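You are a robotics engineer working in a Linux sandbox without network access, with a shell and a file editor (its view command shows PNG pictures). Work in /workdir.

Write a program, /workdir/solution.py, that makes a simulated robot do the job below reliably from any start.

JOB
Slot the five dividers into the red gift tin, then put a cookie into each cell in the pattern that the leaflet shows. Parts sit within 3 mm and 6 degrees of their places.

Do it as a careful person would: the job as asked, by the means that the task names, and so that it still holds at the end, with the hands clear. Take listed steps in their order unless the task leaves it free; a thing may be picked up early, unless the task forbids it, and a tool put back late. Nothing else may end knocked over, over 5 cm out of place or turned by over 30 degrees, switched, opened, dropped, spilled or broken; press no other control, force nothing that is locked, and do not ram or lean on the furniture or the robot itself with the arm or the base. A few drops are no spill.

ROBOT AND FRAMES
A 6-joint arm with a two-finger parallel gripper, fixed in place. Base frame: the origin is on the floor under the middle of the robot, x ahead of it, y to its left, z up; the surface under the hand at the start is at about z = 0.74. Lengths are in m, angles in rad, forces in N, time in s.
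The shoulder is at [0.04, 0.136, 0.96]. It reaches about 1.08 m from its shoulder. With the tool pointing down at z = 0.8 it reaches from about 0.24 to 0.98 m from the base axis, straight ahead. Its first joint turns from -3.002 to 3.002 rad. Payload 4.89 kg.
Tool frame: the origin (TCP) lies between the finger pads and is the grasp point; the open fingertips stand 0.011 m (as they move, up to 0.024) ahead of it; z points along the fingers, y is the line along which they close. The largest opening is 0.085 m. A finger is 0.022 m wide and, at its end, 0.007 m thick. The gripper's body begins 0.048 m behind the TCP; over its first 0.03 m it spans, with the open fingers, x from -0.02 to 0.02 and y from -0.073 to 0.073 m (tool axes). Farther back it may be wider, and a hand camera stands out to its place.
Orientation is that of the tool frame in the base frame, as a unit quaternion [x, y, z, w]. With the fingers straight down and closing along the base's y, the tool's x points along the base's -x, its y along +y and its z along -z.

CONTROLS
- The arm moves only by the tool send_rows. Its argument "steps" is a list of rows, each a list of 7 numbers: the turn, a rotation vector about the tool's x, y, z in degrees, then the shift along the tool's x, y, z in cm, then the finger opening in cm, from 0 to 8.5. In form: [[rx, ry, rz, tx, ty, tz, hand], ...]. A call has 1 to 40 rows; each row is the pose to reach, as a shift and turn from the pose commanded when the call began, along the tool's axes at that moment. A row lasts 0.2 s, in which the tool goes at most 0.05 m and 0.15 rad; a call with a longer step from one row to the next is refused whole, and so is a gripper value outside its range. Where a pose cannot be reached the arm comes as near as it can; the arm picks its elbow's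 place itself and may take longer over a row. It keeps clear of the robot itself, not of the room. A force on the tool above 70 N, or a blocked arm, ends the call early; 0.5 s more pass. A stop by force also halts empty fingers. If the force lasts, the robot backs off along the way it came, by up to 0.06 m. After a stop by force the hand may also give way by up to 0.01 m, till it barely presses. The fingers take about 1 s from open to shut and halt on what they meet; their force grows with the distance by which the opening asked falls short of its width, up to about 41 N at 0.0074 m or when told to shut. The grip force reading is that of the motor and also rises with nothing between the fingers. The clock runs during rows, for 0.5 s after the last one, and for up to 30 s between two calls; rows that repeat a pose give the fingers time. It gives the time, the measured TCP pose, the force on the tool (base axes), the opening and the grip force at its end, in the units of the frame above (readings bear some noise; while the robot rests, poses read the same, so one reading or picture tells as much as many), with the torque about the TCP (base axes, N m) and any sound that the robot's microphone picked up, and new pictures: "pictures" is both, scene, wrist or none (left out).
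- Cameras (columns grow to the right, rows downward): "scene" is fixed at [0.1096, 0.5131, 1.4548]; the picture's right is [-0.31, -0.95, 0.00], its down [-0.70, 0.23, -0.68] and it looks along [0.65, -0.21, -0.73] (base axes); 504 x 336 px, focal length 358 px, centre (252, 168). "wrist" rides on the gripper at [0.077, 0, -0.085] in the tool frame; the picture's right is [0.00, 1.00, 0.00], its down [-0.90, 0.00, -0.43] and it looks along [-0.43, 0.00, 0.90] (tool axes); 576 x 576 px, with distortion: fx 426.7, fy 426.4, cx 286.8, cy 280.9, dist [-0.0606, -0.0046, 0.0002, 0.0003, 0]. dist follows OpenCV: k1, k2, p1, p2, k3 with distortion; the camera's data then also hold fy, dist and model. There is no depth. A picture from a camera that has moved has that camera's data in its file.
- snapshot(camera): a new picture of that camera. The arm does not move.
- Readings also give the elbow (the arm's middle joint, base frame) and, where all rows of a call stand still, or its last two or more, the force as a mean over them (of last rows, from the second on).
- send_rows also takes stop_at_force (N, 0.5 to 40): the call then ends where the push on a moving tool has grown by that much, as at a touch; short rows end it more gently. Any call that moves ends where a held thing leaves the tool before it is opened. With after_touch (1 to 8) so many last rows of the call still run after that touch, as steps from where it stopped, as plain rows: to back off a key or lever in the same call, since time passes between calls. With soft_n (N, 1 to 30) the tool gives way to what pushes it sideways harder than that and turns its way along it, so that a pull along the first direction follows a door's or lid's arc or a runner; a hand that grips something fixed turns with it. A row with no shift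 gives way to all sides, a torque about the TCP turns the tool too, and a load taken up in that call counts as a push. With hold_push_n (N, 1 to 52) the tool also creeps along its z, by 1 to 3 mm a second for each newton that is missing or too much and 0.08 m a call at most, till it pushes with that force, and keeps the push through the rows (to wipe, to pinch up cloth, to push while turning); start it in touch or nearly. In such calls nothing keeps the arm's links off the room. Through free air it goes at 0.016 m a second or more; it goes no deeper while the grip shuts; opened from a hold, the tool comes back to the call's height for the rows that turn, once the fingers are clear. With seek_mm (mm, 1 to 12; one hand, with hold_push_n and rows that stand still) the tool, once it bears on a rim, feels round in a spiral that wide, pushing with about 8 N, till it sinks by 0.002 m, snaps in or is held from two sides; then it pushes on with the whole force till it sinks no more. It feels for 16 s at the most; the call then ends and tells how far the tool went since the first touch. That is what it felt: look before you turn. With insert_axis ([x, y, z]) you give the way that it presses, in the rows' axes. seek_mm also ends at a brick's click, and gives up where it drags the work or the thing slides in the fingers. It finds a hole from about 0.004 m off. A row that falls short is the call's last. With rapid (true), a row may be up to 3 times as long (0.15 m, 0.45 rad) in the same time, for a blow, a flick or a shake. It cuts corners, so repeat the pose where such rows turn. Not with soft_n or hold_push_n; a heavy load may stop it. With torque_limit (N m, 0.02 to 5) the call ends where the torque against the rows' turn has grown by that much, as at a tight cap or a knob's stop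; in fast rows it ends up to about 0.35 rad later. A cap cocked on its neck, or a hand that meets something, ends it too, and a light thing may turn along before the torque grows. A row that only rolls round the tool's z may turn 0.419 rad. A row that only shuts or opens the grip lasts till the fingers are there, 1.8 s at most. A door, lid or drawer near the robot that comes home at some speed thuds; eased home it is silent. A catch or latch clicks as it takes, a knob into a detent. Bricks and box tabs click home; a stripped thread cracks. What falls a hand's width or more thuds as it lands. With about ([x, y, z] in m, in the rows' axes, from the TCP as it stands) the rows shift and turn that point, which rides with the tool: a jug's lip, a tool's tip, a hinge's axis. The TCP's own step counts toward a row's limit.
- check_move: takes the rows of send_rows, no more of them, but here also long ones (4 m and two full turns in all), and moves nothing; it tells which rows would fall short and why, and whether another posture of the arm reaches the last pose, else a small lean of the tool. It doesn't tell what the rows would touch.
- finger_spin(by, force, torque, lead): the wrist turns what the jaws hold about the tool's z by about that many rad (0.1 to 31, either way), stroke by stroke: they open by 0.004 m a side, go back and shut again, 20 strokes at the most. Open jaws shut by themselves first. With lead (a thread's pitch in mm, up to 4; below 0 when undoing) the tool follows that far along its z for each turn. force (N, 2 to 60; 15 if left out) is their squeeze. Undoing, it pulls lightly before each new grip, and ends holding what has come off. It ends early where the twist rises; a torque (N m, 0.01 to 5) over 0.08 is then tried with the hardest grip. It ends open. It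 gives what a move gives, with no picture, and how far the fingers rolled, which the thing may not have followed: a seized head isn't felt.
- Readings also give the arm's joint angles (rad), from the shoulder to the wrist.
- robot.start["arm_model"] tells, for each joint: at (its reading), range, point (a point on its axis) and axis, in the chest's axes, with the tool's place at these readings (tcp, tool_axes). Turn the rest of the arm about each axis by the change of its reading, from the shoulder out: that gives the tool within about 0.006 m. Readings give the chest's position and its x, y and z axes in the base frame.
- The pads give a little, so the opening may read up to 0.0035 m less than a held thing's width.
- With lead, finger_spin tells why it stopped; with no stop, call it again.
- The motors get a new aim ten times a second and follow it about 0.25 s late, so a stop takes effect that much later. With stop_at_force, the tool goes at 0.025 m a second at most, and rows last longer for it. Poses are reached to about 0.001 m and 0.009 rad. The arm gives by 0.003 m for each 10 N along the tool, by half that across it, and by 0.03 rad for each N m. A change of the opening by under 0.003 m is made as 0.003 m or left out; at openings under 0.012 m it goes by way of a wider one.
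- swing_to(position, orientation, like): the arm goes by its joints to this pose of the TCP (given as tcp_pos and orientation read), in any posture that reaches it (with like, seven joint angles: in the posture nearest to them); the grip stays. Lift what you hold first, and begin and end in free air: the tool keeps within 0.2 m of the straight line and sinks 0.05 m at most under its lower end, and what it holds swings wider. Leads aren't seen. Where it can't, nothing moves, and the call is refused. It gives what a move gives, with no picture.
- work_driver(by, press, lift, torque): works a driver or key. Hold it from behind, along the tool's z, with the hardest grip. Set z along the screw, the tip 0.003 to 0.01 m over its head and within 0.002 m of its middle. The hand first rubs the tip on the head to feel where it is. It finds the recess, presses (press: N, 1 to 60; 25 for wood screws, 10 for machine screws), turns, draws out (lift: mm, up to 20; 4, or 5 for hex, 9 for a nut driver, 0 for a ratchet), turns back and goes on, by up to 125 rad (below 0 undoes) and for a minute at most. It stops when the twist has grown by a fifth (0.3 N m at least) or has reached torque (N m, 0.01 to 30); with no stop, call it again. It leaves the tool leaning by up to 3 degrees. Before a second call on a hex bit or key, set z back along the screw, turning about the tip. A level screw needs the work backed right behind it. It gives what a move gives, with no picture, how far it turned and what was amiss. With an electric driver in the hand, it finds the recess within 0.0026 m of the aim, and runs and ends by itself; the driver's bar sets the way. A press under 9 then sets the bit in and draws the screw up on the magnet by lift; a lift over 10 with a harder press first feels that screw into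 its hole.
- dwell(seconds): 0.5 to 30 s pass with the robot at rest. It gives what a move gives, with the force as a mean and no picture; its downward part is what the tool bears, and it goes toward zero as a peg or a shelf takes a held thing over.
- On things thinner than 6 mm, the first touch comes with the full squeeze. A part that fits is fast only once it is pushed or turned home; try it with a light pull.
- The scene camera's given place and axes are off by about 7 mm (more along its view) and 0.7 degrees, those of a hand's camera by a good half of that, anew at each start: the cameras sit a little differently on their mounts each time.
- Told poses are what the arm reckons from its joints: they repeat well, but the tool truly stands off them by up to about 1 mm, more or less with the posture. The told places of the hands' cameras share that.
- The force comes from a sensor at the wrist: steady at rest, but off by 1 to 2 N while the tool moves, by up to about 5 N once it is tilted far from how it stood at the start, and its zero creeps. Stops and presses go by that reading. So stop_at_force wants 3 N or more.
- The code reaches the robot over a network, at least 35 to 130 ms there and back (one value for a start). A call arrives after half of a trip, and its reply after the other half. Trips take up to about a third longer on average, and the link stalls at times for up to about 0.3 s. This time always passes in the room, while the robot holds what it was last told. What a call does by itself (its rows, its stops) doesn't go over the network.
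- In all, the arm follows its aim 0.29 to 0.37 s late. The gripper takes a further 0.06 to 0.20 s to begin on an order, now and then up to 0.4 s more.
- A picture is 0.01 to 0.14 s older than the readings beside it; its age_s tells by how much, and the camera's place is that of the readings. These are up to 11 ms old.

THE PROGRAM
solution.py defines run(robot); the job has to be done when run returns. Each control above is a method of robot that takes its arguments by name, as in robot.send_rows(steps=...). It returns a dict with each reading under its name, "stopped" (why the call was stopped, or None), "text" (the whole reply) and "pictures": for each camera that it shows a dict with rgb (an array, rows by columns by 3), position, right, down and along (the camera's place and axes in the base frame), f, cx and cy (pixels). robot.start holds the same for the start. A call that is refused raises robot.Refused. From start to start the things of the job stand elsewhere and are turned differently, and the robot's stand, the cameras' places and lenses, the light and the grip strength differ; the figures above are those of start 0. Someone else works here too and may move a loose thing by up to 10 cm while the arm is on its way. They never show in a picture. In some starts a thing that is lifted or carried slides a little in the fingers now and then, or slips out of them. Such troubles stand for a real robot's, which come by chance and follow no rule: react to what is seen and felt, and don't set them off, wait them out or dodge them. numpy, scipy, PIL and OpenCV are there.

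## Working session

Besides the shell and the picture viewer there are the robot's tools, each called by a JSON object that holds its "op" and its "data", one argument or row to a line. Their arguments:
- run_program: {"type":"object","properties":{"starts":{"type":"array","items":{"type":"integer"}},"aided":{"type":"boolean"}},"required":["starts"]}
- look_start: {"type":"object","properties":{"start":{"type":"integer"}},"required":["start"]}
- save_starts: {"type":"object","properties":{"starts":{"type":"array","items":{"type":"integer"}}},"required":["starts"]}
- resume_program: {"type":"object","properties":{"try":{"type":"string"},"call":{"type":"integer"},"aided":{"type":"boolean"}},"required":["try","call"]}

Start 0 reads:
time_s: 0.0
tcp_pos: [0.5482, 0.2085, 0.9949]
orientation: [0.001, 1.0, 0.001, -0.001]
wrist_force: [0.0, 0.0, 0.0]
torque: [0.0, 0.0, 0.0]
opening: 0.0851
finger_force: 0.0
joint angles: [0.147, 0.117, 0.0, 1.833, 1.948, 1.569, 0.148]
elbow: [0.108, 0.0141, 1.3821]
chest position: [-0.0, 0.0001, 0.96]
chest axes: [[1.0, 0.0, 0.0], [0.0, 1.0, 0.0], [0.0, 0.0, 1.0]]
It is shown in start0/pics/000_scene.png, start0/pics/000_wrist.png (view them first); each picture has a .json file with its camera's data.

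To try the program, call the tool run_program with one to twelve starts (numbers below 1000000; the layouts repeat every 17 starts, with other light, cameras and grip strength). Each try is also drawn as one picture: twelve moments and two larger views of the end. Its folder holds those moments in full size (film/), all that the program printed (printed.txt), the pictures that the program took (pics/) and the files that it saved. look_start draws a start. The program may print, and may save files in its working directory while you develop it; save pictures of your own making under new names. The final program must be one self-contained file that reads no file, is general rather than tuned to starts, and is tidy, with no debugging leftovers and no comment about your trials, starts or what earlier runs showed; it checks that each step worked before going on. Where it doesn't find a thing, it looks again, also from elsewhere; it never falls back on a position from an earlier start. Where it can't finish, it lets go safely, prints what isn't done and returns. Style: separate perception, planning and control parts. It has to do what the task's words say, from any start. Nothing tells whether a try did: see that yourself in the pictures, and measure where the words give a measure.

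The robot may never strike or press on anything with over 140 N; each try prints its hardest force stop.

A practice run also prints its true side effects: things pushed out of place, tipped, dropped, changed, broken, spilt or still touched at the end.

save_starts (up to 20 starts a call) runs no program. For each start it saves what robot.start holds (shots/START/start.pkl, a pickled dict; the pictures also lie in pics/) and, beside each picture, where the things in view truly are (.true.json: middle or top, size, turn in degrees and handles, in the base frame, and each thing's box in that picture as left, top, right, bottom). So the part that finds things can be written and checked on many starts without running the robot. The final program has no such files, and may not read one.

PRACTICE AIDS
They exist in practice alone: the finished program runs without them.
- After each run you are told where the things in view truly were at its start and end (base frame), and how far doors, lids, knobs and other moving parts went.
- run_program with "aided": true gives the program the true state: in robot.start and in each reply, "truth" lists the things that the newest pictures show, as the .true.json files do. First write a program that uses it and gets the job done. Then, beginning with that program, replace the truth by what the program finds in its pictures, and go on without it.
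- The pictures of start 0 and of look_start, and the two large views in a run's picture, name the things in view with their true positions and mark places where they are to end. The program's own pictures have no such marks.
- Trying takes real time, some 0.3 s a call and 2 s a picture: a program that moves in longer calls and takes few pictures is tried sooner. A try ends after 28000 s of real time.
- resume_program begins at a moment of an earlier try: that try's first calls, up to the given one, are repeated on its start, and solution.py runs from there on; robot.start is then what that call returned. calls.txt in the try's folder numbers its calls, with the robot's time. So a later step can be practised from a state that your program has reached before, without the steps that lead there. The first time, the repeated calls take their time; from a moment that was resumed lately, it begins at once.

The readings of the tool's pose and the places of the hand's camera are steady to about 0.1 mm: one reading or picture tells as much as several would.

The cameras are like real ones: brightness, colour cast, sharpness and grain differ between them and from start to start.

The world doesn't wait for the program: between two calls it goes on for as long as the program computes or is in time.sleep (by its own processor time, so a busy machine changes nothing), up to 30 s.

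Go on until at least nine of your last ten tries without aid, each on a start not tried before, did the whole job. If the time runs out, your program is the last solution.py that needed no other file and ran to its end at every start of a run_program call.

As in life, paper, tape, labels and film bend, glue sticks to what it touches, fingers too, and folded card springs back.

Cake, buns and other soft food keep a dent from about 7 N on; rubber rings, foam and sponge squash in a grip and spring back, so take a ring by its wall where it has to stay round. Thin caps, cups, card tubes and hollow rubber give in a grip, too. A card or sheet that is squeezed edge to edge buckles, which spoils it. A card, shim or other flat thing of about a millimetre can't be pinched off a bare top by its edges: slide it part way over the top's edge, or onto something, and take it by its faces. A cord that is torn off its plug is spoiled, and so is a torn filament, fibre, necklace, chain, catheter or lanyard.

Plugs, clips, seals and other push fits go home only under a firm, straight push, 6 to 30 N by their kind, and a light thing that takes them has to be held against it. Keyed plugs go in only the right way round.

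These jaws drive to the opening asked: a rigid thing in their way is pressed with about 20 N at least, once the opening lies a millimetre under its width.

```bash
cd /workdir; ls -laR . | head -50; cat start0/pics/*.json; nproc; free -g; python3 -c "import cv2, scipy, numpy, sys; print(cv2.__version__, scipy.__version__, numpy.__version__, sys.version)"
```

```text
.:
total 16
drwxr-xr-x  4 agent agent 4096 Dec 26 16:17 .
drwxr-xr-x 22 root  root  4096 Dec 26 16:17 ..
drwxr-xr-x  2 agent agent 4096 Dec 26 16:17 pics
drwxr-xr-x  3 agent agent 4096 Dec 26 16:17 start0

./pics:
total 8
drwxr-xr-x 2 agent agent 4096 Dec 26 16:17 .
drwxr-xr-x 4 agent agent 4096 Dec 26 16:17 ..

./start0:
total 12
drwxr-xr-x 3 agent agent 4096 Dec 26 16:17 .
drwxr-xr-x 4 agent agent 4096 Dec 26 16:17 ..
drwxr-xr-x 2 agent agent 4096 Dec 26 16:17 pics

./start0/pics:
total 680
drwxr-xr-x 2 agent agent   4096 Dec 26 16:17 .
drwxr-xr-x 3 agent agent   4096 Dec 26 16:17 ..
-rw-r--r-- 1 agent agent    197 Jan  1  1970 000_scene.json
-rw-r--r-- 1 agent agent 256753 Jan  1  1970 000_scene.png
-rw-r--r-- 1 agent agent    272 Jan  1  1970 000_wrist.json
-rw-r--r-- 1 agent agent 417933 Jan  1  1970 000_wrist.png
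{"position": [0.1096, 0.5131, 1.4548], "right": [-0.3122, -0.95, 0.0], "down": [-0.6965, 0.2289, -0.6801], "along": [0.6461, -0.2123, -0.7331], "f": 358.1, "cx": 252.0, "cy": 168.0, "age_s": 0.042}{"position": [0.4709, 0.208, 1.0795], "right": [0.0013, 1.0, 0.0035], "down": [0.9035, -0.0026, 0.4286], "along": [0.4286, 0.0026, -0.9035], "f": 426.7, "cx": 286.8, "cy": 280.9, "fy": 426.4, "dist": [-0.0606, -0.0046, 0.0002, 0.0003, 0], "model": "radial", "age_s": 0.04}2
               total        used        free      shared  buff/cache   available
Mem:               3           0           3           0           0           3
Swap:              0           0           0
4.12.0 1.16.1 2.3.5 3.13.15 (main, Aug  5 2026, 12:25:43) [GCC 15.3.0]
```

View /workdir/start0/pics/000_scene.png

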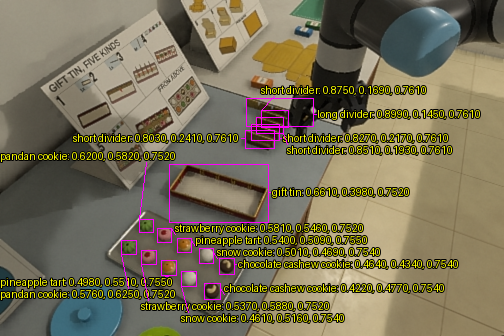

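View /workdir/start0/pics/000_wrist.png

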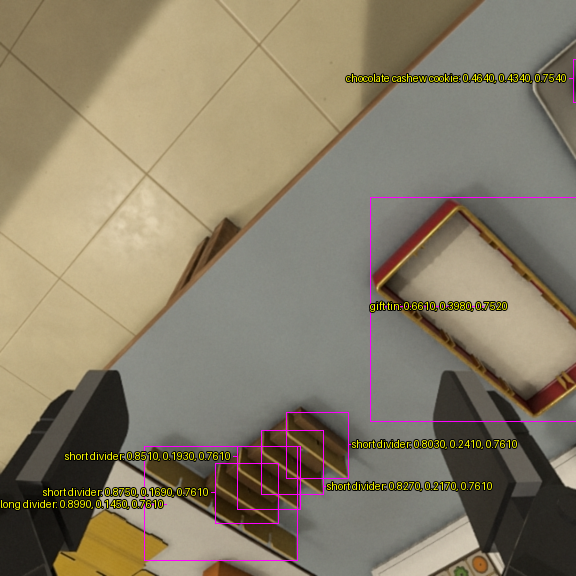

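{"op": "save_starts", "data": {
  "starts": [0,1,2,3,4,5,6,7,8,9,10,11,12,13,14,15,16]
}}

```text
shots/0: start.pkl, pics/000_scene.true.json, pics/000_wrist.true.json
shots/1: start.pkl, pics/000_scene.true.json, pics/000_wrist.true.json
shots/2: start.pkl, pics/000_scene.true.json, pics/000_wrist.true.json
shots/3: start.pkl, pics/000_scene.true.json, pics/000_wrist.true.json
shots/4: start.pkl, pics/000_scene.true.json, pics/000_wrist.true.json
shots/5: start.pkl, pics/000_scene.true.json, pics/000_wrist.true.json
shots/6: start.pkl, pics/000_scene.true.json, pics/000_wrist.true.json
shots/7: start.pkl, pics/000_scene.true.json, pics/000_wrist.true.json
shots/8: start.pkl, pics/000_scene.true.json, pics/000_wrist.true.json
shots/9: start.pkl, pics/000_scene.true.json, pics/000_wrist.true.json
shots/10: start.pkl, pics/000_scene.true.json, pics/000_wrist.true.json
shots/11: start.pkl, pics/000_scene.true.json, pics/000_wrist.true.json
shots/12: start.pkl, pics/000_scene.true.json, pics/000_wrist.true.json
shots/13: start.pkl, pics/000_scene.true.json, pics/000_wrist.true.json
shots/14: start.pkl, pics/000_scene.true.json, pics/000_wrist.true.json
shots/15: start.pkl, pics/000_scene.true.json, pics/000_wrist.true.json
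shots/16: start.pkl, pics/000_scene.true.json, pics/000_wrist.true.json
```

```bash
cd /workdir; ls -R shots/0; cat shots/0/pics/000_scene.true.json; echo; cat shots/0/pics/000_wrist.true.json; python3 -c "
import pickle
d=pickle.load(open('shots/0/start.pkl','rb'))
for k,v in d.items():
    if k!='pictures': print(k,v)
for k,v in d['pictures'].items():
    print(k,{a:(b if a!='rgb' else b.shape) for a,b in v.items()})
"
```

```text
shots/0:
pics
start.pkl

shots/0/pics:
000_scene.json
000_scene.png
000_scene.true.json
000_wrist.json
000_wrist.png
000_wrist.true.json
{"time_s": 0.0, "things": [{"name": "gift tin", "centre": [0.661, 0.398, 0.752], "size": [0.226, 0.094, 0.024], "yaw": 50.0, "tilt": 0, "foot_top_z": [0.74, 0.764], "box": [169, 164, 268, 222]}, {"name": "long divider", "centre": [0.899, 0.145, 0.761], "size": [0.218, 0.003, 0.03], "yaw": 45.0, "tilt": 0, "foot_top_z": [0.746, 0.776], "box": [246, 98, 313, 126]}, {"name": "short divider", "centre": [0.803, 0.241, 0.761], "size": [0.086, 0.003, 0.03], "yaw": 45.0, "tilt": 0, "foot_top_z": [0.746, 0.776], "box": [245, 130, 274, 148]}, {"name": "short divider", "centre": [0.827, 0.217, 0.761], "size": [0.086, 0.003, 0.03], "yaw": 45.0, "tilt": 0, "foot_top_z": [0.746, 0.776], "box": [251, 124, 279, 140]}, {"name": "short divider", "centre": [0.851, 0.193, 0.761], "size": [0.086, 0.003, 0.03], "yaw": 45.0, "tilt": 0, "foot_top_z": [0.746, 0.776], "box": [256, 117, 283, 133]}, {"name": "short divider", "centre": [0.875, 0.169, 0.761], "size": [0.086, 0.003, 0.03], "yaw": 45.0, "tilt": 0, "foot_top_z": [0.746, 0.776], "box": [261, 110, 288, 127]}, {"name": "pineapple tart", "centre": [0.498, 0.551, 0.755], "size": [0.029, 0.029, 0.022], "yaw": -113.0, "tilt": 0, "foot_top_z": [0.744, 0.765], "box": [161, 260, 176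, 275]}, {"name": "pineapple tart", "centre": [0.54, 0.509, 0.755], "size": [0.029, 0.029, 0.022], "yaw": -144.0, "tilt": 0, "foot_top_z": [0.744, 0.765], "box": [177, 238, 191, 252]}, {"name": "pandan cookie", "centre": [0.576, 0.625, 0.752], "size": [0.029, 0.029, 0.016], "yaw": 53.0, "tilt": 0, "foot_top_z": [0.744, 0.76], "box": [121, 240, 136, 254]}, {"name": "pandan cookie", "centre": [0.62, 0.582, 0.752], "size": [0.029, 0.029, 0.016], "yaw": 8.0, "tilt": 0, "foot_top_z": [0.744, 0.76], "box": [139, 219, 153, 232]}, {"name": "chocolate cashew cookie", "centre": [0.422, 0.477, 0.754], "size": [0.029, 0.029, 0.019], "yaw": 106.0, "tilt": 0, "foot_top_z": [0.744, 0.763], "box": [204, 283, 220, 299]}, {"name": "chocolate cashew cookie", "centre": [0.464, 0.434, 0.754], "size": [0.029, 0.029, 0.019], "yaw": -161.0, "tilt": 0, "foot_top_z": [0.744, 0.763], "box": [219, 258, 234, 274]}, {"name": "strawberry cookie", "centre": [0.537, 0.588, 0.752], "size": [0.029, 0.029, 0.016], "yaw": 78.0, "tilt": 0, "foot_top_z": [0.744, 0.76], "box": [141, 250, 156, 264]}, {"name": "strawberry cookie", "centre": [0.581, 0.546, 0.752], "size": [0.029, 0.029, 0.016], "yaw": -127.0, "tilt": 0, "foot_top_z": [0.744, 0.76], "box": [157, 228, 171, 242]}, {"name": "snow cookie", "centre": [0.461, 0.516, 0.754], "size": [0.029, 0.029, 0.02], "yaw": 123.0, "tilt": 0, "foot_top_z": [0.744, 0.764], "box": [181, 271, 196, 286]}, {"name": "snow cookie", "centre": [0.501, 0.469, 0.754], "size": [0.029, 0.029, 0.02], "yaw": -9.0, "tilt": 0, "foot_top_z": [0.744, 0.764], "box": [199, 248, 213, 263]}]}
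{"time_s": 0.0, "things": [{"name": "gift tin", "centre": [0.661, 0.398, 0.752], "size": [0.226, 0.094, 0.024], "yaw": 50.0, "tilt": 0, "foot_top_z": [0.74, 0.764], "box": [370, 197, 596, 421]}, {"name": "long divider", "centre": [0.899, 0.145, 0.761], "size": [0.218, 0.003, 0.03], "yaw": 45.0, "tilt": 0, "foot_top_z": [0.746, 0.776], "box": [144, 446, 297, 560]}, {"name": "short divider", "centre": [0.803, 0.241, 0.761], "size": [0.086, 0.003, 0.03], "yaw": 45.0, "tilt": 0, "foot_top_z": [0.746, 0.776], "box": [286, 412, 348, 478]}, {"name": "short divider", "centre": [0.827, 0.217, 0.761], "size": [0.086, 0.003, 0.03], "yaw": 45.0, "tilt": 0, "foot_top_z": [0.746, 0.776], "box": [261, 430, 323, 494]}, {"name": "short divider", "centre": [0.851, 0.193, 0.761], "size": [0.086, 0.003, 0.03], "yaw": 45.0, "tilt": 0, "foot_top_z": [0.746, 0.776], "box": [237, 446, 300, 509]}, {"name": "short divider", "centre": [0.875, 0.169, 0.761], "size": [0.086, 0.003, 0.03], "yaw": 45.0, "tilt": 0, "foot_top_z": [0.746, 0.776], "box": [215, 463, 278, 523]}, {"name": "pineapple tart", "centre": [0.498, 0.551, 0.755], "size": [0.029, 0.029, 0.022], "yaw": -113.0, "tilt": 0, "foot_top_z": [0.744, 0.765]}, {"name": "pineapple tart", "centre": [0.54, 0.509, 0.755], "size": [0.029, 0.029, 0.022], "yaw": -144.0, "tilt": 0, "foot_top_z": [0.744, 0.765]}, {"name": "pandan cookie", "centre": [0.576, 0.625, 0.752], "size": [0.029, 0.029, 0.016], "yaw": 53.0, "tilt": 0, "foot_top_z": [0.744, 0.76]}, {"name": "pandan cookie", "centre": [0.62, 0.582, 0.752], "size": [0.029, 0.029, 0.016], "yaw": 8.0, "tilt": 0, "foot_top_z": [0.744, 0.76]}, {"name": "chocolate cashew cookie", "centre": [0.422, 0.477, 0.754], "size": [0.029, 0.029, 0.019], "yaw": 106.0, "tilt": 0, "foot_top_z": [0.744, 0.763]}, {"name":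 "chocolate cashew cookie", "centre": [0.464, 0.434, 0.754], "size": [0.029, 0.029, 0.019], "yaw": -161.0, "tilt": 0, "foot_top_z": [0.744, 0.763], "box": [573, 59, 593, 102]}, {"name": "strawberry cookie", "centre": [0.537, 0.588, 0.752], "size": [0.029, 0.029, 0.016], "yaw": 78.0, "tilt": 0, "foot_top_z": [0.744, 0.76]}, {"name": "strawberry cookie", "centre": [0.581, 0.546, 0.752], "size": [0.029, 0.029, 0.016], "yaw": -127.0, "tilt": 0, "foot_top_z": [0.744, 0.76]}, {"name": "snow cookie", "centre": [0.461, 0.516, 0.754], "size": [0.029, 0.029, 0.02], "yaw": 123.0, "tilt": 0, "foot_top_z": [0.744, 0.764]}, {"name": "snow cookie", "centre": [0.501, 0.469, 0.754], "size": [0.029, 0.029, 0.02], "yaw": -9.0, "tilt": 0, "foot_top_z": [0.744, 0.764]}]}stopped None
text time_s: 0.0
tcp_pos: [0.5482, 0.2085, 0.9949]
orientation: [0.001, 1.0, 0.001, -0.001]
wrist_force: [0.0, 0.0, 0.0]
torque: [0.0, 0.0, 0.0]
opening: 0.0851
finger_force: 0.0
joint angles: [0.147, 0.117, 0.0, 1.833, 1.948, 1.569, 0.148]
elbow: [0.108, 0.0141, 1.3821]
chest position: [-0.0, 0.0001, 0.96]
chest axes: [[1.0, 0.0, 0.0], [0.0, 1.0, 0.0], [0.0, 0.0, 1.0]]
time_s 0.0
tcp_pos [0.5482, 0.2085, 0.9949]
orientation [0.001, 1.0, 0.001, -0.001]
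wrist_force [0.0, 0.0, 0.0]
torque [0.0, 0.0, 0.0]
opening 0.0851
finger_force 0.0
joint angles [0.147, 0.117, 0.0, 1.833, 1.948, 1.569, 0.148]
elbow [0.108, 0.0141, 1.3821]
chest position [-0.0, 0.0001, 0.96]
chest axes [[1.0, 0.0, 0.0], [0.0, 1.0, 0.0], [0.0, 0.0, 1.0]]
arm_model {'at': [0.14748, 0.11711, 0.0, 1.8326, 1.94796, 1.56835, 0.14853], 'range': [[-2.96706, 2.96706], [-1.65806, 1.95477], [0.0, 0.0], [0.03491, 2.86234], [-1.15192, 4.76475], [-2.96706, 2.96706], [-3.05433, 3.05433]], 'point': [[0.06, 0.0, 0.0], [0.0397, 0.1365, 0.0], [0.0397, 0.1365, 0.0], [0.1081, 0.0142, 0.4221], [0.4683, 0.0677, 0.2771], [0.4497, 0.1933, 0.2771], [0.5484, 0.2083, 0.1769]], 'axis': [[0.0, 0.0, 1.0], [-0.1469, 0.9891, 0.0], [0.0, 0.0, 0.0], [-0.1469, 0.9891, 0.0], [0.1469, -0.9891, 0.0], [-0.9891, -0.1469, 0.0018], [-0.0022, 0.0022, -1.0]], 'slides': [False, False, False, False, False, False, False], 'tcp': [0.5481, 0.2086, 0.0349], 'tool_axes': [[-1.0, 0.0011, 0.0022], [0.0011, 1.0, 0.0022], [-0.0022, 0.0022, -1.0]]}
scene {'position': array([0.1096, 0.5131, 1.4548]), 'right': array([-0.3122, -0.95  ,  0.    ]), 'down': array([-0.6965,  0.2289, -0.6801]), 'along': array([ 0.6461, -0.2123, -0.7331]), 'f': 358.1, 'cx': 252.0, 'cy': 168.0, 'age_s': 0.042, 'rgb': (336, 504, 3)}
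wrist {'position': array([0.4709, 0.208 , 1.0795]), 'right': array([0.0013, 1.    , 0.0035]), 'down': array([ 0.9035, -0.0026,  0.4286]), 'along': array([ 0.4286,  0.0026, -0.9035]), 'f': 426.7, 'cx': 286.8, 'cy': 280.9, 'fy': 426.4, 'dist': array([-0.0606, -0.0046,  0.0002,  0.0003,  0.    ]), 'model': 'radial', 'age_s': 0.04, 'rgb': (576, 576, 3)}
```

```bash
cd /workdir; mkdir -p v; python3 -c "
import pickle, numpy as np, cv2, json
ims=[];ws=[]
for s in range(17):
    d=pickle.load(open(f'shots/{s}/start.pkl','rb'))
    im=d['pictures']['scene']['rgb'][:,:,::-1].copy(); cv2.putText(im,str(s),(5,20),0,0.7,(0,255,255),2); ims.append(im)
    im=d['pictures']['wrist']['rgb'][:,:,::-1].copy(); cv2.putText(im,str(s),(5,20),0,0.7,(0,255,255),2); ws.append(im)
    t=json.load(open(f'shots/{s}/pics/000_scene.true.json'))
    p=d['pictures']['scene']
    print(s,d['tcp_pos'],d['orientation'],d['joint angles'],p['position'],p['along'],p['f'], d['arm_model']['point'][1], d['chest position'])
    for th in t['things']:
        if 'tin' in th['name'] or 'divider' in th['name']: print('    ',th['name'],th['centre'],th['size'],th['yaw'],th['foot_top_z'])
ims.append(np.zeros_like(ims[0]))
for k in range(2):
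    cv2.imwrite(f'v/scenes{k}.png',np.vstack([np.hstack(ims[9*k+3*i:9*k+3*i+3]) for i in range(3)]))
ws.append(np.zeros_like(ws[0]))
for k in range(2):
    cv2.imwrite(f'v/wrists{k}.png',np.vstack([np.hstack(ws[9*k+3*i:9*k+3*i+3]) for i in range(3)]))
"
```

```text
0 [0.5482, 0.2085, 0.9949] [0.001, 1.0, 0.001, -0.001] [0.147, 0.117, 0.0, 1.833, 1.948, 1.569, 0.148] [0.1096 0.5131 1.4548] [ 0.6461 -0.2123 -0.7331] 358.1 [0.0397, 0.1365, 0.0] [-0.0, 0.0001, 0.96]
     gift tin [0.661, 0.398, 0.752] [0.226, 0.094, 0.024] 50.0 [0.74, 0.764]
     long divider [0.899, 0.145, 0.761] [0.218, 0.003, 0.03] 45.0 [0.746, 0.776]
     short divider [0.803, 0.241, 0.761] [0.086, 0.003, 0.03] 45.0 [0.746, 0.776]
     short divider [0.827, 0.217, 0.761] [0.086, 0.003, 0.03] 45.0 [0.746, 0.776]
     short divider [0.851, 0.193, 0.761] [0.086, 0.003, 0.03] 45.0 [0.746, 0.776]
     short divider [0.875, 0.169, 0.761] [0.086, 0.003, 0.03] 45.0 [0.746, 0.776]
1 [0.6307, -0.0503, 1.0784] [0.0, 1.0, 0.0, 0.0] [-0.325, 0.164, 0.0, 1.557, 1.721, 1.571, -0.325] [0.5309 0.2513 1.77  ] [ 0.2501  0.1186 -0.9609] 461.6 [0.104, 0.1308, 0.0] [0.0, 0.0, 0.9599]
     gift tin [0.762, 0.327, 0.752] [0.226, 0.094, 0.024] 129.0 [0.74, 0.764]
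     long divider [0.969, 0.145, 0.761] [0.218, 0.003, 0.03] 45.0 [0.746, 0.776]
     short divider [0.873, 0.241, 0.761] [0.086, 0.003, 0.03] 45.0 [0.746, 0.776]
     short divider [0.897, 0.217, 0.761] [0.086, 0.003, 0.03] 45.0 [0.746, 0.776]
     short divider [0.921, 0.193, 0.761] [0.086, 0.003, 0.03] 45.0 [0.746, 0.776]
     short divider [0.945, 0.169, 0.761] [0.086, 0.003, 0.03] 45.0 [0.746, 0.776]
2 [0.3675, 0.284, 1.0259] [-0.001, 1.0, 0.0, -0.001] [0.419, -0.188, 0.0, 2.042, 1.854, 1.571, 0.417] [0.5743 0.2017 1.7776] [ 0.1773  0.2685 -0.9468] 429.3 [0.0039, 0.1261, 0.0] [0.0, 0.0002, 0.9599]
     gift tin [0.734, 0.407, 0.752] [0.226, 0.094, 0.024] -130.0 [0.74, 0.764]
     long divider [1.005, 0.181, 0.761] [0.218, 0.003, 0.03] 45.0 [0.746, 0.776]
     short divider [0.909, 0.277, 0.761] [0.086, 0.003, 0.03] 45.0 [0.746, 0.776]
     short divider [0.933, 0.253, 0.761] [0.086, 0.003, 0.03] 45.0 [0.746, 0.776]
     short divider [0.957, 0.229, 0.761] [0.086, 0.003, 0.03] 45.0 [0.746, 0.776]
     short divider [0.981, 0.205, 0.761] [0.086, 0.003, 0.03] 45.0 [0.746, 0.776]
3 [0.641, 0.01, 1.0341] [0.0, 1.0, 0.0, 0.001] [-0.216, 0.204, 0.0, 1.625, 1.831, 1.571, -0.215] [0.6303 0.1183 1.7033] [ 0.1409  0.2856 -0.948 ] 420.4 [0.0896, 0.1348, 0.0] [-0.0001, 0.0001, 0.9599]
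     gift tin [0.742, 0.383, 0.752] [0.226, 0.094, 0.024] -120.0 [0.74, 0.764]
     long divider [1.005, 0.181, 0.761] [0.218, 0.003, 0.03] 45.0 [0.746, 0.776]
     short divider [0.909, 0.277, 0.761] [0.086, 0.003, 0.03] 45.0 [0.746, 0.776]
     short divider [0.933, 0.253, 0.761] [0.086, 0.003, 0.03] 45.0 [0.746, 0.776]
     short divider [0.957, 0.229, 0.761] [0.086, 0.003, 0.03] 45.0 [0.746, 0.776]
     short divider [0.981, 0.205, 0.761] [0.086, 0.003, 0.03] 45.0 [0.746, 0.776]
4 [0.0694, 0.5, 1.0136] [0.001, 1.0, 0.0, 0.0] [1.281, 0.028, 0.0, 1.878, 1.906, 1.571, 1.283] [0.2432 0.4593 1.8002] [ 0.3393 -0.0381 -0.9399] 452.3 [-0.0722, 0.0395, 0.0] [-0.0001, 0.0001, 0.96]
     gift tin [0.625, 0.413, 0.752] [0.226, 0.094, 0.024] 13.0 [0.74, 0.764]
     long divider [0.828, 0.216, 0.761] [0.218, 0.003, 0.03] 45.0 [0.746, 0.776]
     short divider [0.732, 0.312, 0.761] [0.086, 0.003, 0.03] 45.0 [0.746, 0.776]
     short divider [0.756, 0.288, 0.761] [0.086, 0.003, 0.03] 45.0 [0.746, 0.776]
     short divider [0.78, 0.264, 0.761] [0.086, 0.003, 0.03] 45.0 [0.746, 0.776]
     short divider [0.804, 0.24, 0.761] [0.086, 0.003, 0.03] 45.0 [0.746, 0.776]
5 [0.3848, 0.3028, 1.0202] [-0.003, 1.0, -0.001, -0.001] [0.443, -0.117, 0.0, 1.998, 1.88, 1.571, 0.44] [0.5109 0.164  1.7053] [ 0.143   0.2258 -0.9636] 420.9 [0.0008, 0.1246, 0.0] [-0.0, -0.0, 0.9601]
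     gift tin [0.613, 0.362, 0.752] [0.226, 0.094, 0.024] 30.0 [0.74, 0.764]
     long divider [0.863, 0.181, 0.761] [0.218, 0.003, 0.03] 45.0 [0.746, 0.776]
     short divider [0.767, 0.277, 0.761] [0.086, 0.003, 0.03] 45.0 [0.746, 0.776]
     short divider [0.791, 0.253, 0.761] [0.086, 0.003, 0.03] 45.0 [0.746, 0.776]
     short divider [0.815, 0.229, 0.761] [0.086, 0.003, 0.03] 45.0 [0.746, 0.776]
     short divider [0.839, 0.205, 0.761] [0.086, 0.003, 0.03] 45.0 [0.746, 0.776]
6 [0.5335, 0.1706, 1.068] [0.001, 1.0, 0.0, -0.001] [0.077, 0.002, 0.0, 1.761, 1.761, 1.571, 0.079] [0.4488 0.279  1.7162] [ 0.2557  0.2004 -0.9458] 461.6 [0.0494, 0.1376, 0.0] [0.0, -0.0, 0.9599]
     gift tin [0.703, 0.477, 0.752] [0.226, 0.094, 0.024] -137.0 [0.74, 0.764]
     long divider [0.899, 0.216, 0.761] [0.218, 0.003, 0.03] 45.0 [0.746, 0.776]
     short divider [0.803, 0.312, 0.761] [0.086, 0.003, 0.03] 45.0 [0.746, 0.776]
     short divider [0.827, 0.288, 0.761] [0.086, 0.003, 0.03] 45.0 [0.746, 0.776]
     short divider [0.851, 0.264, 0.761] [0.086, 0.003, 0.03] 45.0 [0.746, 0.776]
     short divider [0.875, 0.24, 0.761] [0.086, 0.003, 0.03] 45.0 [0.746, 0.776]
7 [0.3477, 0.5197, 1.0781] [0.0, 1.0, 0.0, 0.0] [0.838, 0.215, 0.0, 1.497, 1.712, 1.571, 0.838] [0.5152 0.3498 1.7663] [ 0.2374  0.0198 -0.9712] 362.8 [-0.0426, 0.0923, 0.0] [0.0001, -0.0001, 0.96]
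     gift tin [0.76, 0.368, 0.752] [0.226, 0.094, 0.024] 147.0 [0.74, 0.764]
     long divider [1.005, 0.18, 0.761] [0.218, 0.003, 0.03] 45.0 [0.746, 0.776]
     short divider [0.909, 0.276, 0.761] [0.086, 0.003, 0.03] 45.0 [0.746, 0.776]
     short divider [0.933, 0.252, 0.761] [0.086, 0.003, 0.03] 45.0 [0.746, 0.776]
     short divider [0.957, 0.228, 0.761] [0.086, 0.003, 0.03] 45.0 [0.746, 0.776]
     short divider [0.981, 0.204, 0.761] [0.086, 0.003, 0.03] 45.0 [0.746, 0.776]
8 [0.5241, 0.0544, 1.0664] [-0.001, 1.0, 0.001, -0.002] [-0.175, -0.086, 0.0, 1.848, 1.759, 1.571, -0.176] [0.4486 0.1585 1.7277] [ 0.2758  0.2879 -0.9171] 461.6 [0.084, 0.1359, 0.0] [-0.0001, -0.0002, 0.9599]
     gift tin [0.867, 0.425, 0.752] [0.226, 0.094, 0.024] -44.0 [0.74, 0.764]
     long divider [0.899, 0.216, 0.761] [0.218, 0.003, 0.03] 45.0 [0.746, 0.776]
     short divider [0.802, 0.312, 0.761] [0.086, 0.003, 0.03] 45.0 [0.746, 0.776]
     short divider [0.826, 0.288, 0.761] [0.086, 0.003, 0.03] 45.0 [0.746, 0.776]
     short divider [0.851, 0.264, 0.761] [0.086, 0.003, 0.03] 45.0 [0.746, 0.776]
     short divider [0.875, 0.24, 0.761] [0.086, 0.003, 0.03] 45.0 [0.746, 0.776]
9 [0.1518, 0.4805, 1.0178] [0.0, 1.0, 0.0, 0.0] [1.105, -0.002, 0.0, 1.899, 1.895, 1.571, 1.103] [0.3006 0.3143 1.7975] [ 0.4029 -0.0709 -0.9125] 461.6 [-0.0632, 0.0621, 0.0] [0.0001, -0.0, 0.96]
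     gift tin [0.746, 0.272, 0.752] [0.226, 0.094, 0.024] 46.0 [0.74, 0.764]
     long divider [0.934, 0.11, 0.761] [0.218, 0.003, 0.03] 45.0 [0.746, 0.776]
     short divider [0.838, 0.206, 0.761] [0.086, 0.003, 0.03] 45.0 [0.746, 0.776]
     short divider [0.862, 0.182, 0.761] [0.086, 0.003, 0.03] 45.0 [0.746, 0.776]
     short divider [0.886, 0.158, 0.761] [0.086, 0.003, 0.03] 45.0 [0.746, 0.776]
     short divider [0.91, 0.134, 0.761] [0.086, 0.003, 0.03] 45.0 [0.746, 0.776]
10 [0.416, 0.483, 1.0504] [0.0, 1.0, 0.0, 0.002] [0.71, 0.239, 0.0, 1.539, 1.782, 1.573, 0.71] [0.66   0.2276 1.7133] [-0.0142  0.1627 -0.9866] 310.1 [-0.03, 0.1046, 0.0] [0.0001, -0.0001, 0.96]
     gift tin [0.785, 0.433, 0.752] [0.226, 0.094, 0.024] -68.0 [0.74, 0.764]
     long divider [0.934, 0.181, 0.761] [0.218, 0.003, 0.03] 45.0 [0.746, 0.776]
     short divider [0.838, 0.277, 0.761] [0.086, 0.003, 0.03] 45.0 [0.746, 0.776]
     short divider [0.862, 0.253, 0.761] [0.086, 0.003, 0.03] 45.0 [0.746, 0.776]
     short divider [0.886, 0.229, 0.761] [0.086, 0.003, 0.03] 45.0 [0.746, 0.776]
     short divider [0.91, 0.205, 0.761] [0.086, 0.003, 0.03] 45.0 [0.746, 0.776]
11 [0.5561, 0.0705, 0.9849] [-0.001, 1.0, 0.001, -0.001] [-0.131, 0.058, 0.0, 1.927, 1.981, 1.569, -0.131] [0.5159 0.0713 2.0491] [ 0.1322  0.3418 -0.9304] 461.6 [0.0779, 0.1368, 0.0] [0.0, 0.0002, 0.9601]
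     gift tin [0.683, 0.581, 0.752] [0.226, 0.094, 0.024] 36.0 [0.74, 0.764]
     long divider [0.899, 0.287, 0.761] [0.218, 0.003, 0.03] 45.0 [0.746, 0.776]
     short divider [0.802, 0.383, 0.761] [0.086, 0.003, 0.03] 45.0 [0.746, 0.776]
     short divider [0.826, 0.359, 0.761] [0.086, 0.003, 0.03] 45.0 [0.746, 0.776]
     short divider [0.851, 0.335, 0.761] [0.086, 0.003, 0.03] 45.0 [0.746, 0.776]
     short divider [0.875, 0.311, 0.761] [0.086, 0.003, 0.03] 45.0 [0.746, 0.776]
12 [0.0844, 0.4516, 0.9835] [0.0, 1.0, -0.001, 0.0] [1.216, -0.061, 0.0, 2.049, 1.986, 1.573, 1.216] [0.3578 0.391  1.8215] [ 0.2134  0.094  -0.9724] 461.6 [-0.0694, 0.0479, 0.0] [0.0001, 0.0, 0.9601]
     gift tin [0.65, 0.448, 0.752] [0.226, 0.094, 0.024] 155.0 [0.74, 0.764]
     long divider [0.863, 0.251, 0.761] [0.218, 0.003, 0.03] 45.0 [0.746, 0.776]
     short divider [0.767, 0.347, 0.761] [0.086, 0.003, 0.03] 45.0 [0.746, 0.776]
     short divider [0.791, 0.323, 0.761] [0.086, 0.003, 0.03] 45.0 [0.746, 0.776]
     short divider [0.815, 0.299, 0.761] [0.086, 0.003, 0.03] 45.0 [0.746, 0.776]
     short divider [0.839, 0.275, 0.761] [0.086, 0.003, 0.03] 45.0 [0.746, 0.776]
13 [0.2834, 0.3339, 1.0609] [0.0, 1.0, 0.0, 0.0] [0.641, -0.255, 0.0, 2.002, 1.747, 1.571, 0.641] [0.3295 0.3162 2.089 ] [ 0.2627  0.058  -0.9631] 461.6 [-0.0226, 0.1106, 0.0] [-0.0, 0.0001, 0.9599]
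     gift tin [0.696, 0.332, 0.752] [0.226, 0.094, 0.024] 179.0 [0.74, 0.764]
     long divider [0.934, 0.18, 0.761] [0.218, 0.003, 0.03] 45.0 [0.746, 0.776]
     short divider [0.838, 0.276, 0.761] [0.086, 0.003, 0.03] 45.0 [0.746, 0.776]
     short divider [0.862, 0.252, 0.761] [0.086, 0.003, 0.03] 45.0 [0.746, 0.776]
     short divider [0.886, 0.228, 0.761] [0.086, 0.003, 0.03] 45.0 [0.746, 0.776]
     short divider [0.91, 0.204, 0.761] [0.086, 0.003, 0.03] 45.0 [0.746, 0.776]
14 [0.0763, 0.425, 1.0362] [0.001, 1.0, 0.0, 0.0] [1.211, -0.178, 0.0, 2.007, 1.829, 1.571, 1.213] [0.5124 0.1645 1.854 ] [-0.0214  0.2835 -0.9587] 424.7 [-0.0692, 0.0485, 0.0] [-0.0, 0.0002, 0.96]
     gift tin [0.759, 0.518, 0.752] [0.226, 0.094, 0.024] 77.0 [0.74, 0.764]
     long divider [0.934, 0.251, 0.761] [0.218, 0.003, 0.03] 45.0 [0.746, 0.776]
     short divider [0.838, 0.347, 0.761] [0.086, 0.003, 0.03] 45.0 [0.746, 0.776]
     short divider [0.862, 0.323, 0.761] [0.086, 0.003, 0.03] 45.0 [0.746, 0.776]
     short divider [0.886, 0.299, 0.761] [0.086, 0.003, 0.03] 45.0 [0.746, 0.776]
     short divider [0.91, 0.275, 0.761] [0.086, 0.003, 0.03] 45.0 [0.746, 0.776]
15 [0.4551, 0.2952, 1.071] [-0.001, 1.0, -0.002, 0.0] [0.368, -0.024, 0.0, 1.778, 1.752, 1.573, 0.367] [0.6538 0.0846 2.0443] [ 0.0664  0.2263 -0.9718] 461.6 [0.0104, 0.1288, 0.0] [0.0001, 0.0001, 0.96]
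     gift tin [0.698, 0.408, 0.752] [0.226, 0.094, 0.024] -153.0 [0.74, 0.764]
     long divider [0.899, 0.216, 0.761] [0.218, 0.003, 0.03] 45.0 [0.746, 0.776]
     short divider [0.802, 0.312, 0.761] [0.086, 0.003, 0.03] 45.0 [0.746, 0.776]
     short divider [0.826, 0.288, 0.761] [0.086, 0.003, 0.03] 45.0 [0.746, 0.776]
     short divider [0.851, 0.264, 0.761] [0.086, 0.003, 0.03] 45.0 [0.746, 0.776]
     short divider [0.875, 0.24, 0.761] [0.086, 0.003, 0.03] 45.0 [0.746, 0.776]
16 [0.5097, -0.0702, 1.0375] [-0.001, 1.0, 0.0, 0.0] [-0.454, -0.101, 0.0, 1.939, 1.836, 1.571, -0.456] [0.4946 0.1319 1.7635] [ 0.3275  0.2124 -0.9207] 461.6 [0.1205, 0.124, 0.0] [0.0001, -0.0002, 0.96]
     gift tin [0.878, 0.431, 0.752] [0.226, 0.094, 0.024] 137.0 [0.74, 0.764]
     long divider [1.005, 0.11, 0.761] [0.218, 0.003, 0.03] 45.0 [0.746, 0.776]
     short divider [0.909, 0.206, 0.761] [0.086, 0.003, 0.03] 45.0 [0.746, 0.776]
     short divider [0.933, 0.182, 0.761] [0.086, 0.003, 0.03] 45.0 [0.746, 0.776]
     short divider [0.957, 0.158, 0.761] [0.086, 0.003, 0.03] 45.0 [0.746, 0.776]
     short divider [0.981, 0.134, 0.761] [0.086, 0.003, 0.03] 45.0 [0.746, 0.776]
```

View /workdir/v/scenes0.png

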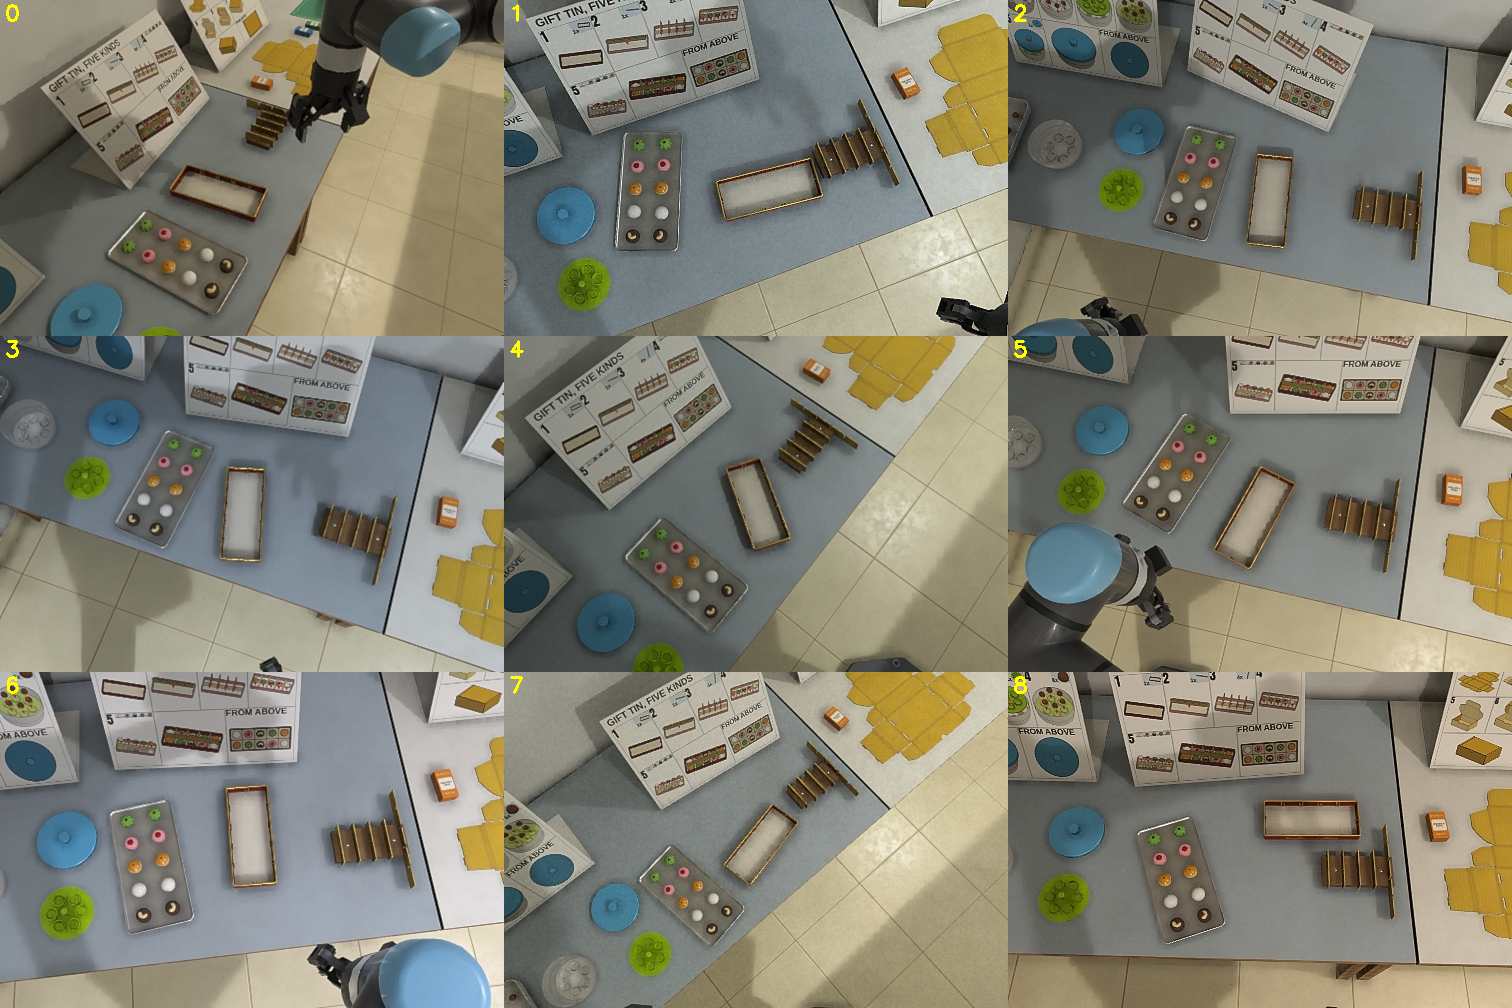

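View /workdir/v/scenes1.png

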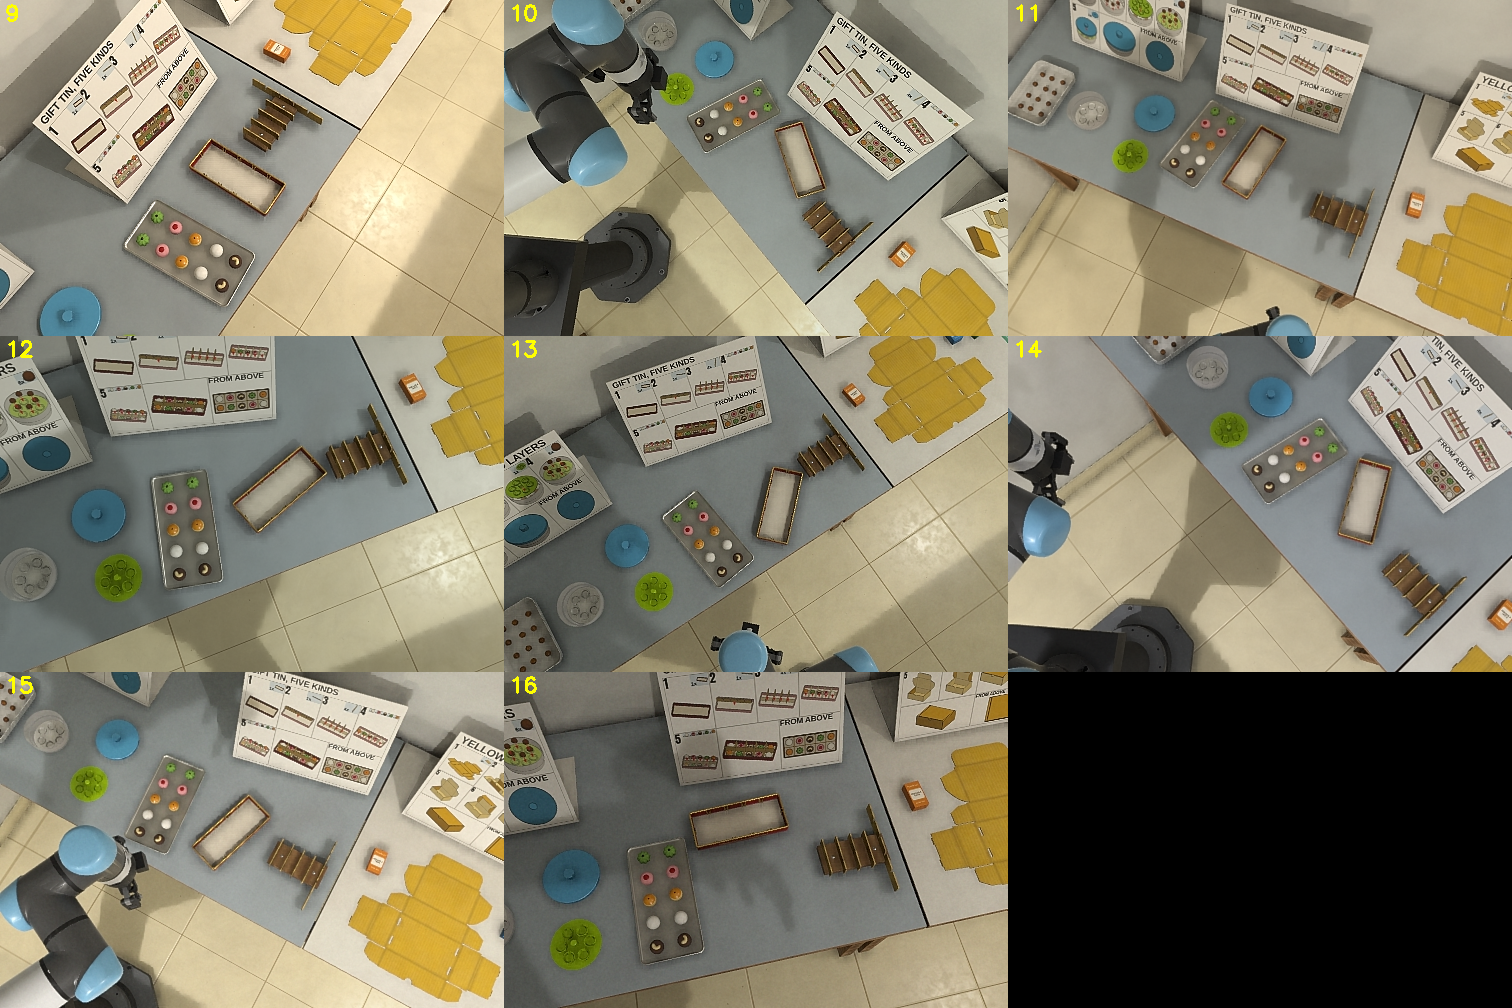

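```bash
cd /workdir; python3 -c "
import pickle, numpy as np, cv2, json
c={0:(185,97),1:(222,72),2:(298,97),3:(320,72),4:(195,73),5:(363,62),6:(260,66),7:(250,62),8:(260,81),9:(190,84),10:(378,150),11:(312,110),12:(240,66),13:(238,80),14:(432,137),15:(347,95),16:(305,72)}
ims=[]
for s in range(17):
    d=pickle.load(open(f'shots/{s}/start.pkl','rb'))
    im=d['pictures']['scene']['rgb'][:,:,::-1]
    x,y=c[s]
    p=cv2.resize(im[y-36:y+36,x-42:x+42],None,fx=4,fy=4,interpolation=cv2.INTER_CUBIC)
    cv2.putText(p,str(s),(5,20),0,0.7,(0,255,255),2); ims.append(p)
while len(ims)<20: ims.append(np.zeros_like(ims[0]))
cv2.imwrite('v/pat.png',np.vstack([np.hstack(ims[5*i:5*i+5]) for i in range(4)]))
"
```

```text
(no output)
```

View /workdir/v/pat.png

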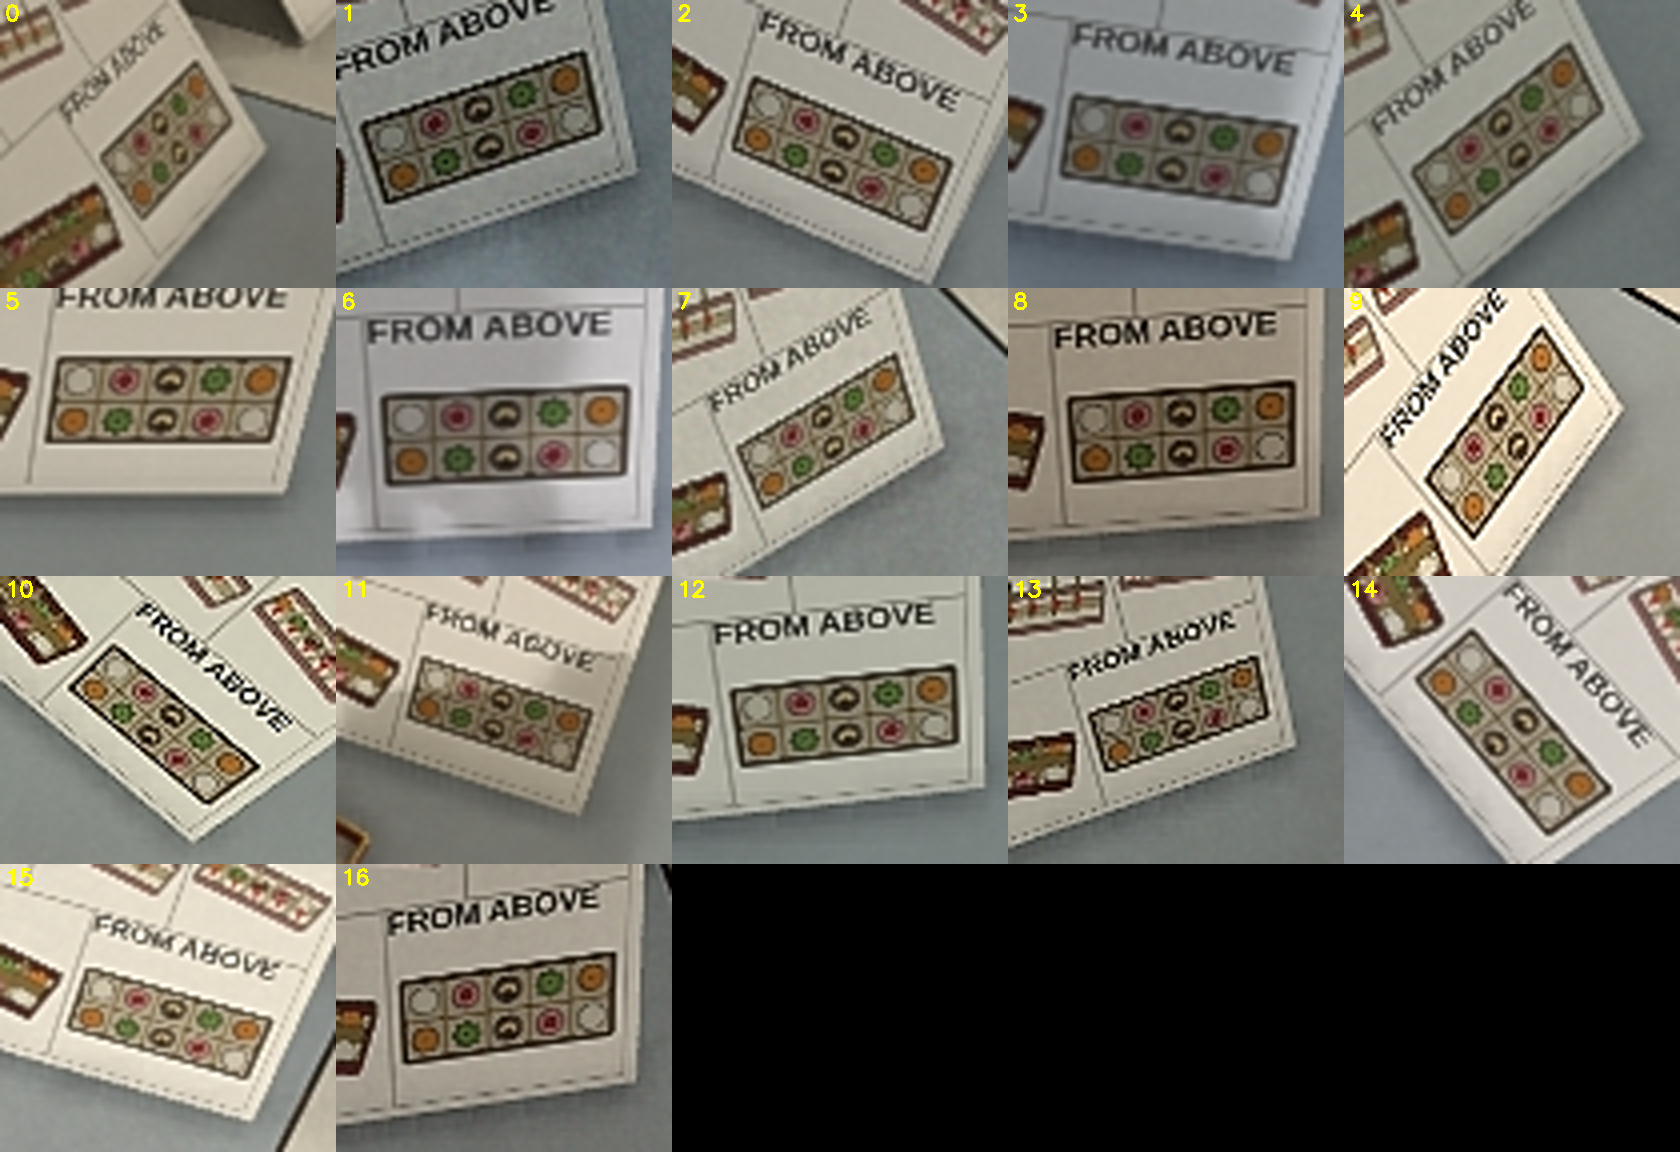

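{"op": "look_start", "data": {
  "start": 1
}}

```text
time_s: 0.0
tcp_pos: [0.6307, -0.0503, 1.0784]
orientation: [0.0, 1.0, 0.0, 0.0]
wrist_force: [0.0, 0.0, 0.0]
torque: [0.0, 0.0, 0.0]
opening: 0.0852
finger_force: 0.0
joint angles: [-0.325, 0.164, 0.0, 1.557, 1.721, 1.571, -0.325]
elbow: [0.128, -0.0161, 1.379]
chest position: [0.0, 0.0, 0.9599]
chest axes: [[1.0, 0.0004, 0.0], [-0.0004, 1.0, 0.0], [0.0, 0.0, 1.0]]
pictures: runs/002_start1/pics/000_scene.png, runs/002_start1/pics/000_wrist.png
```

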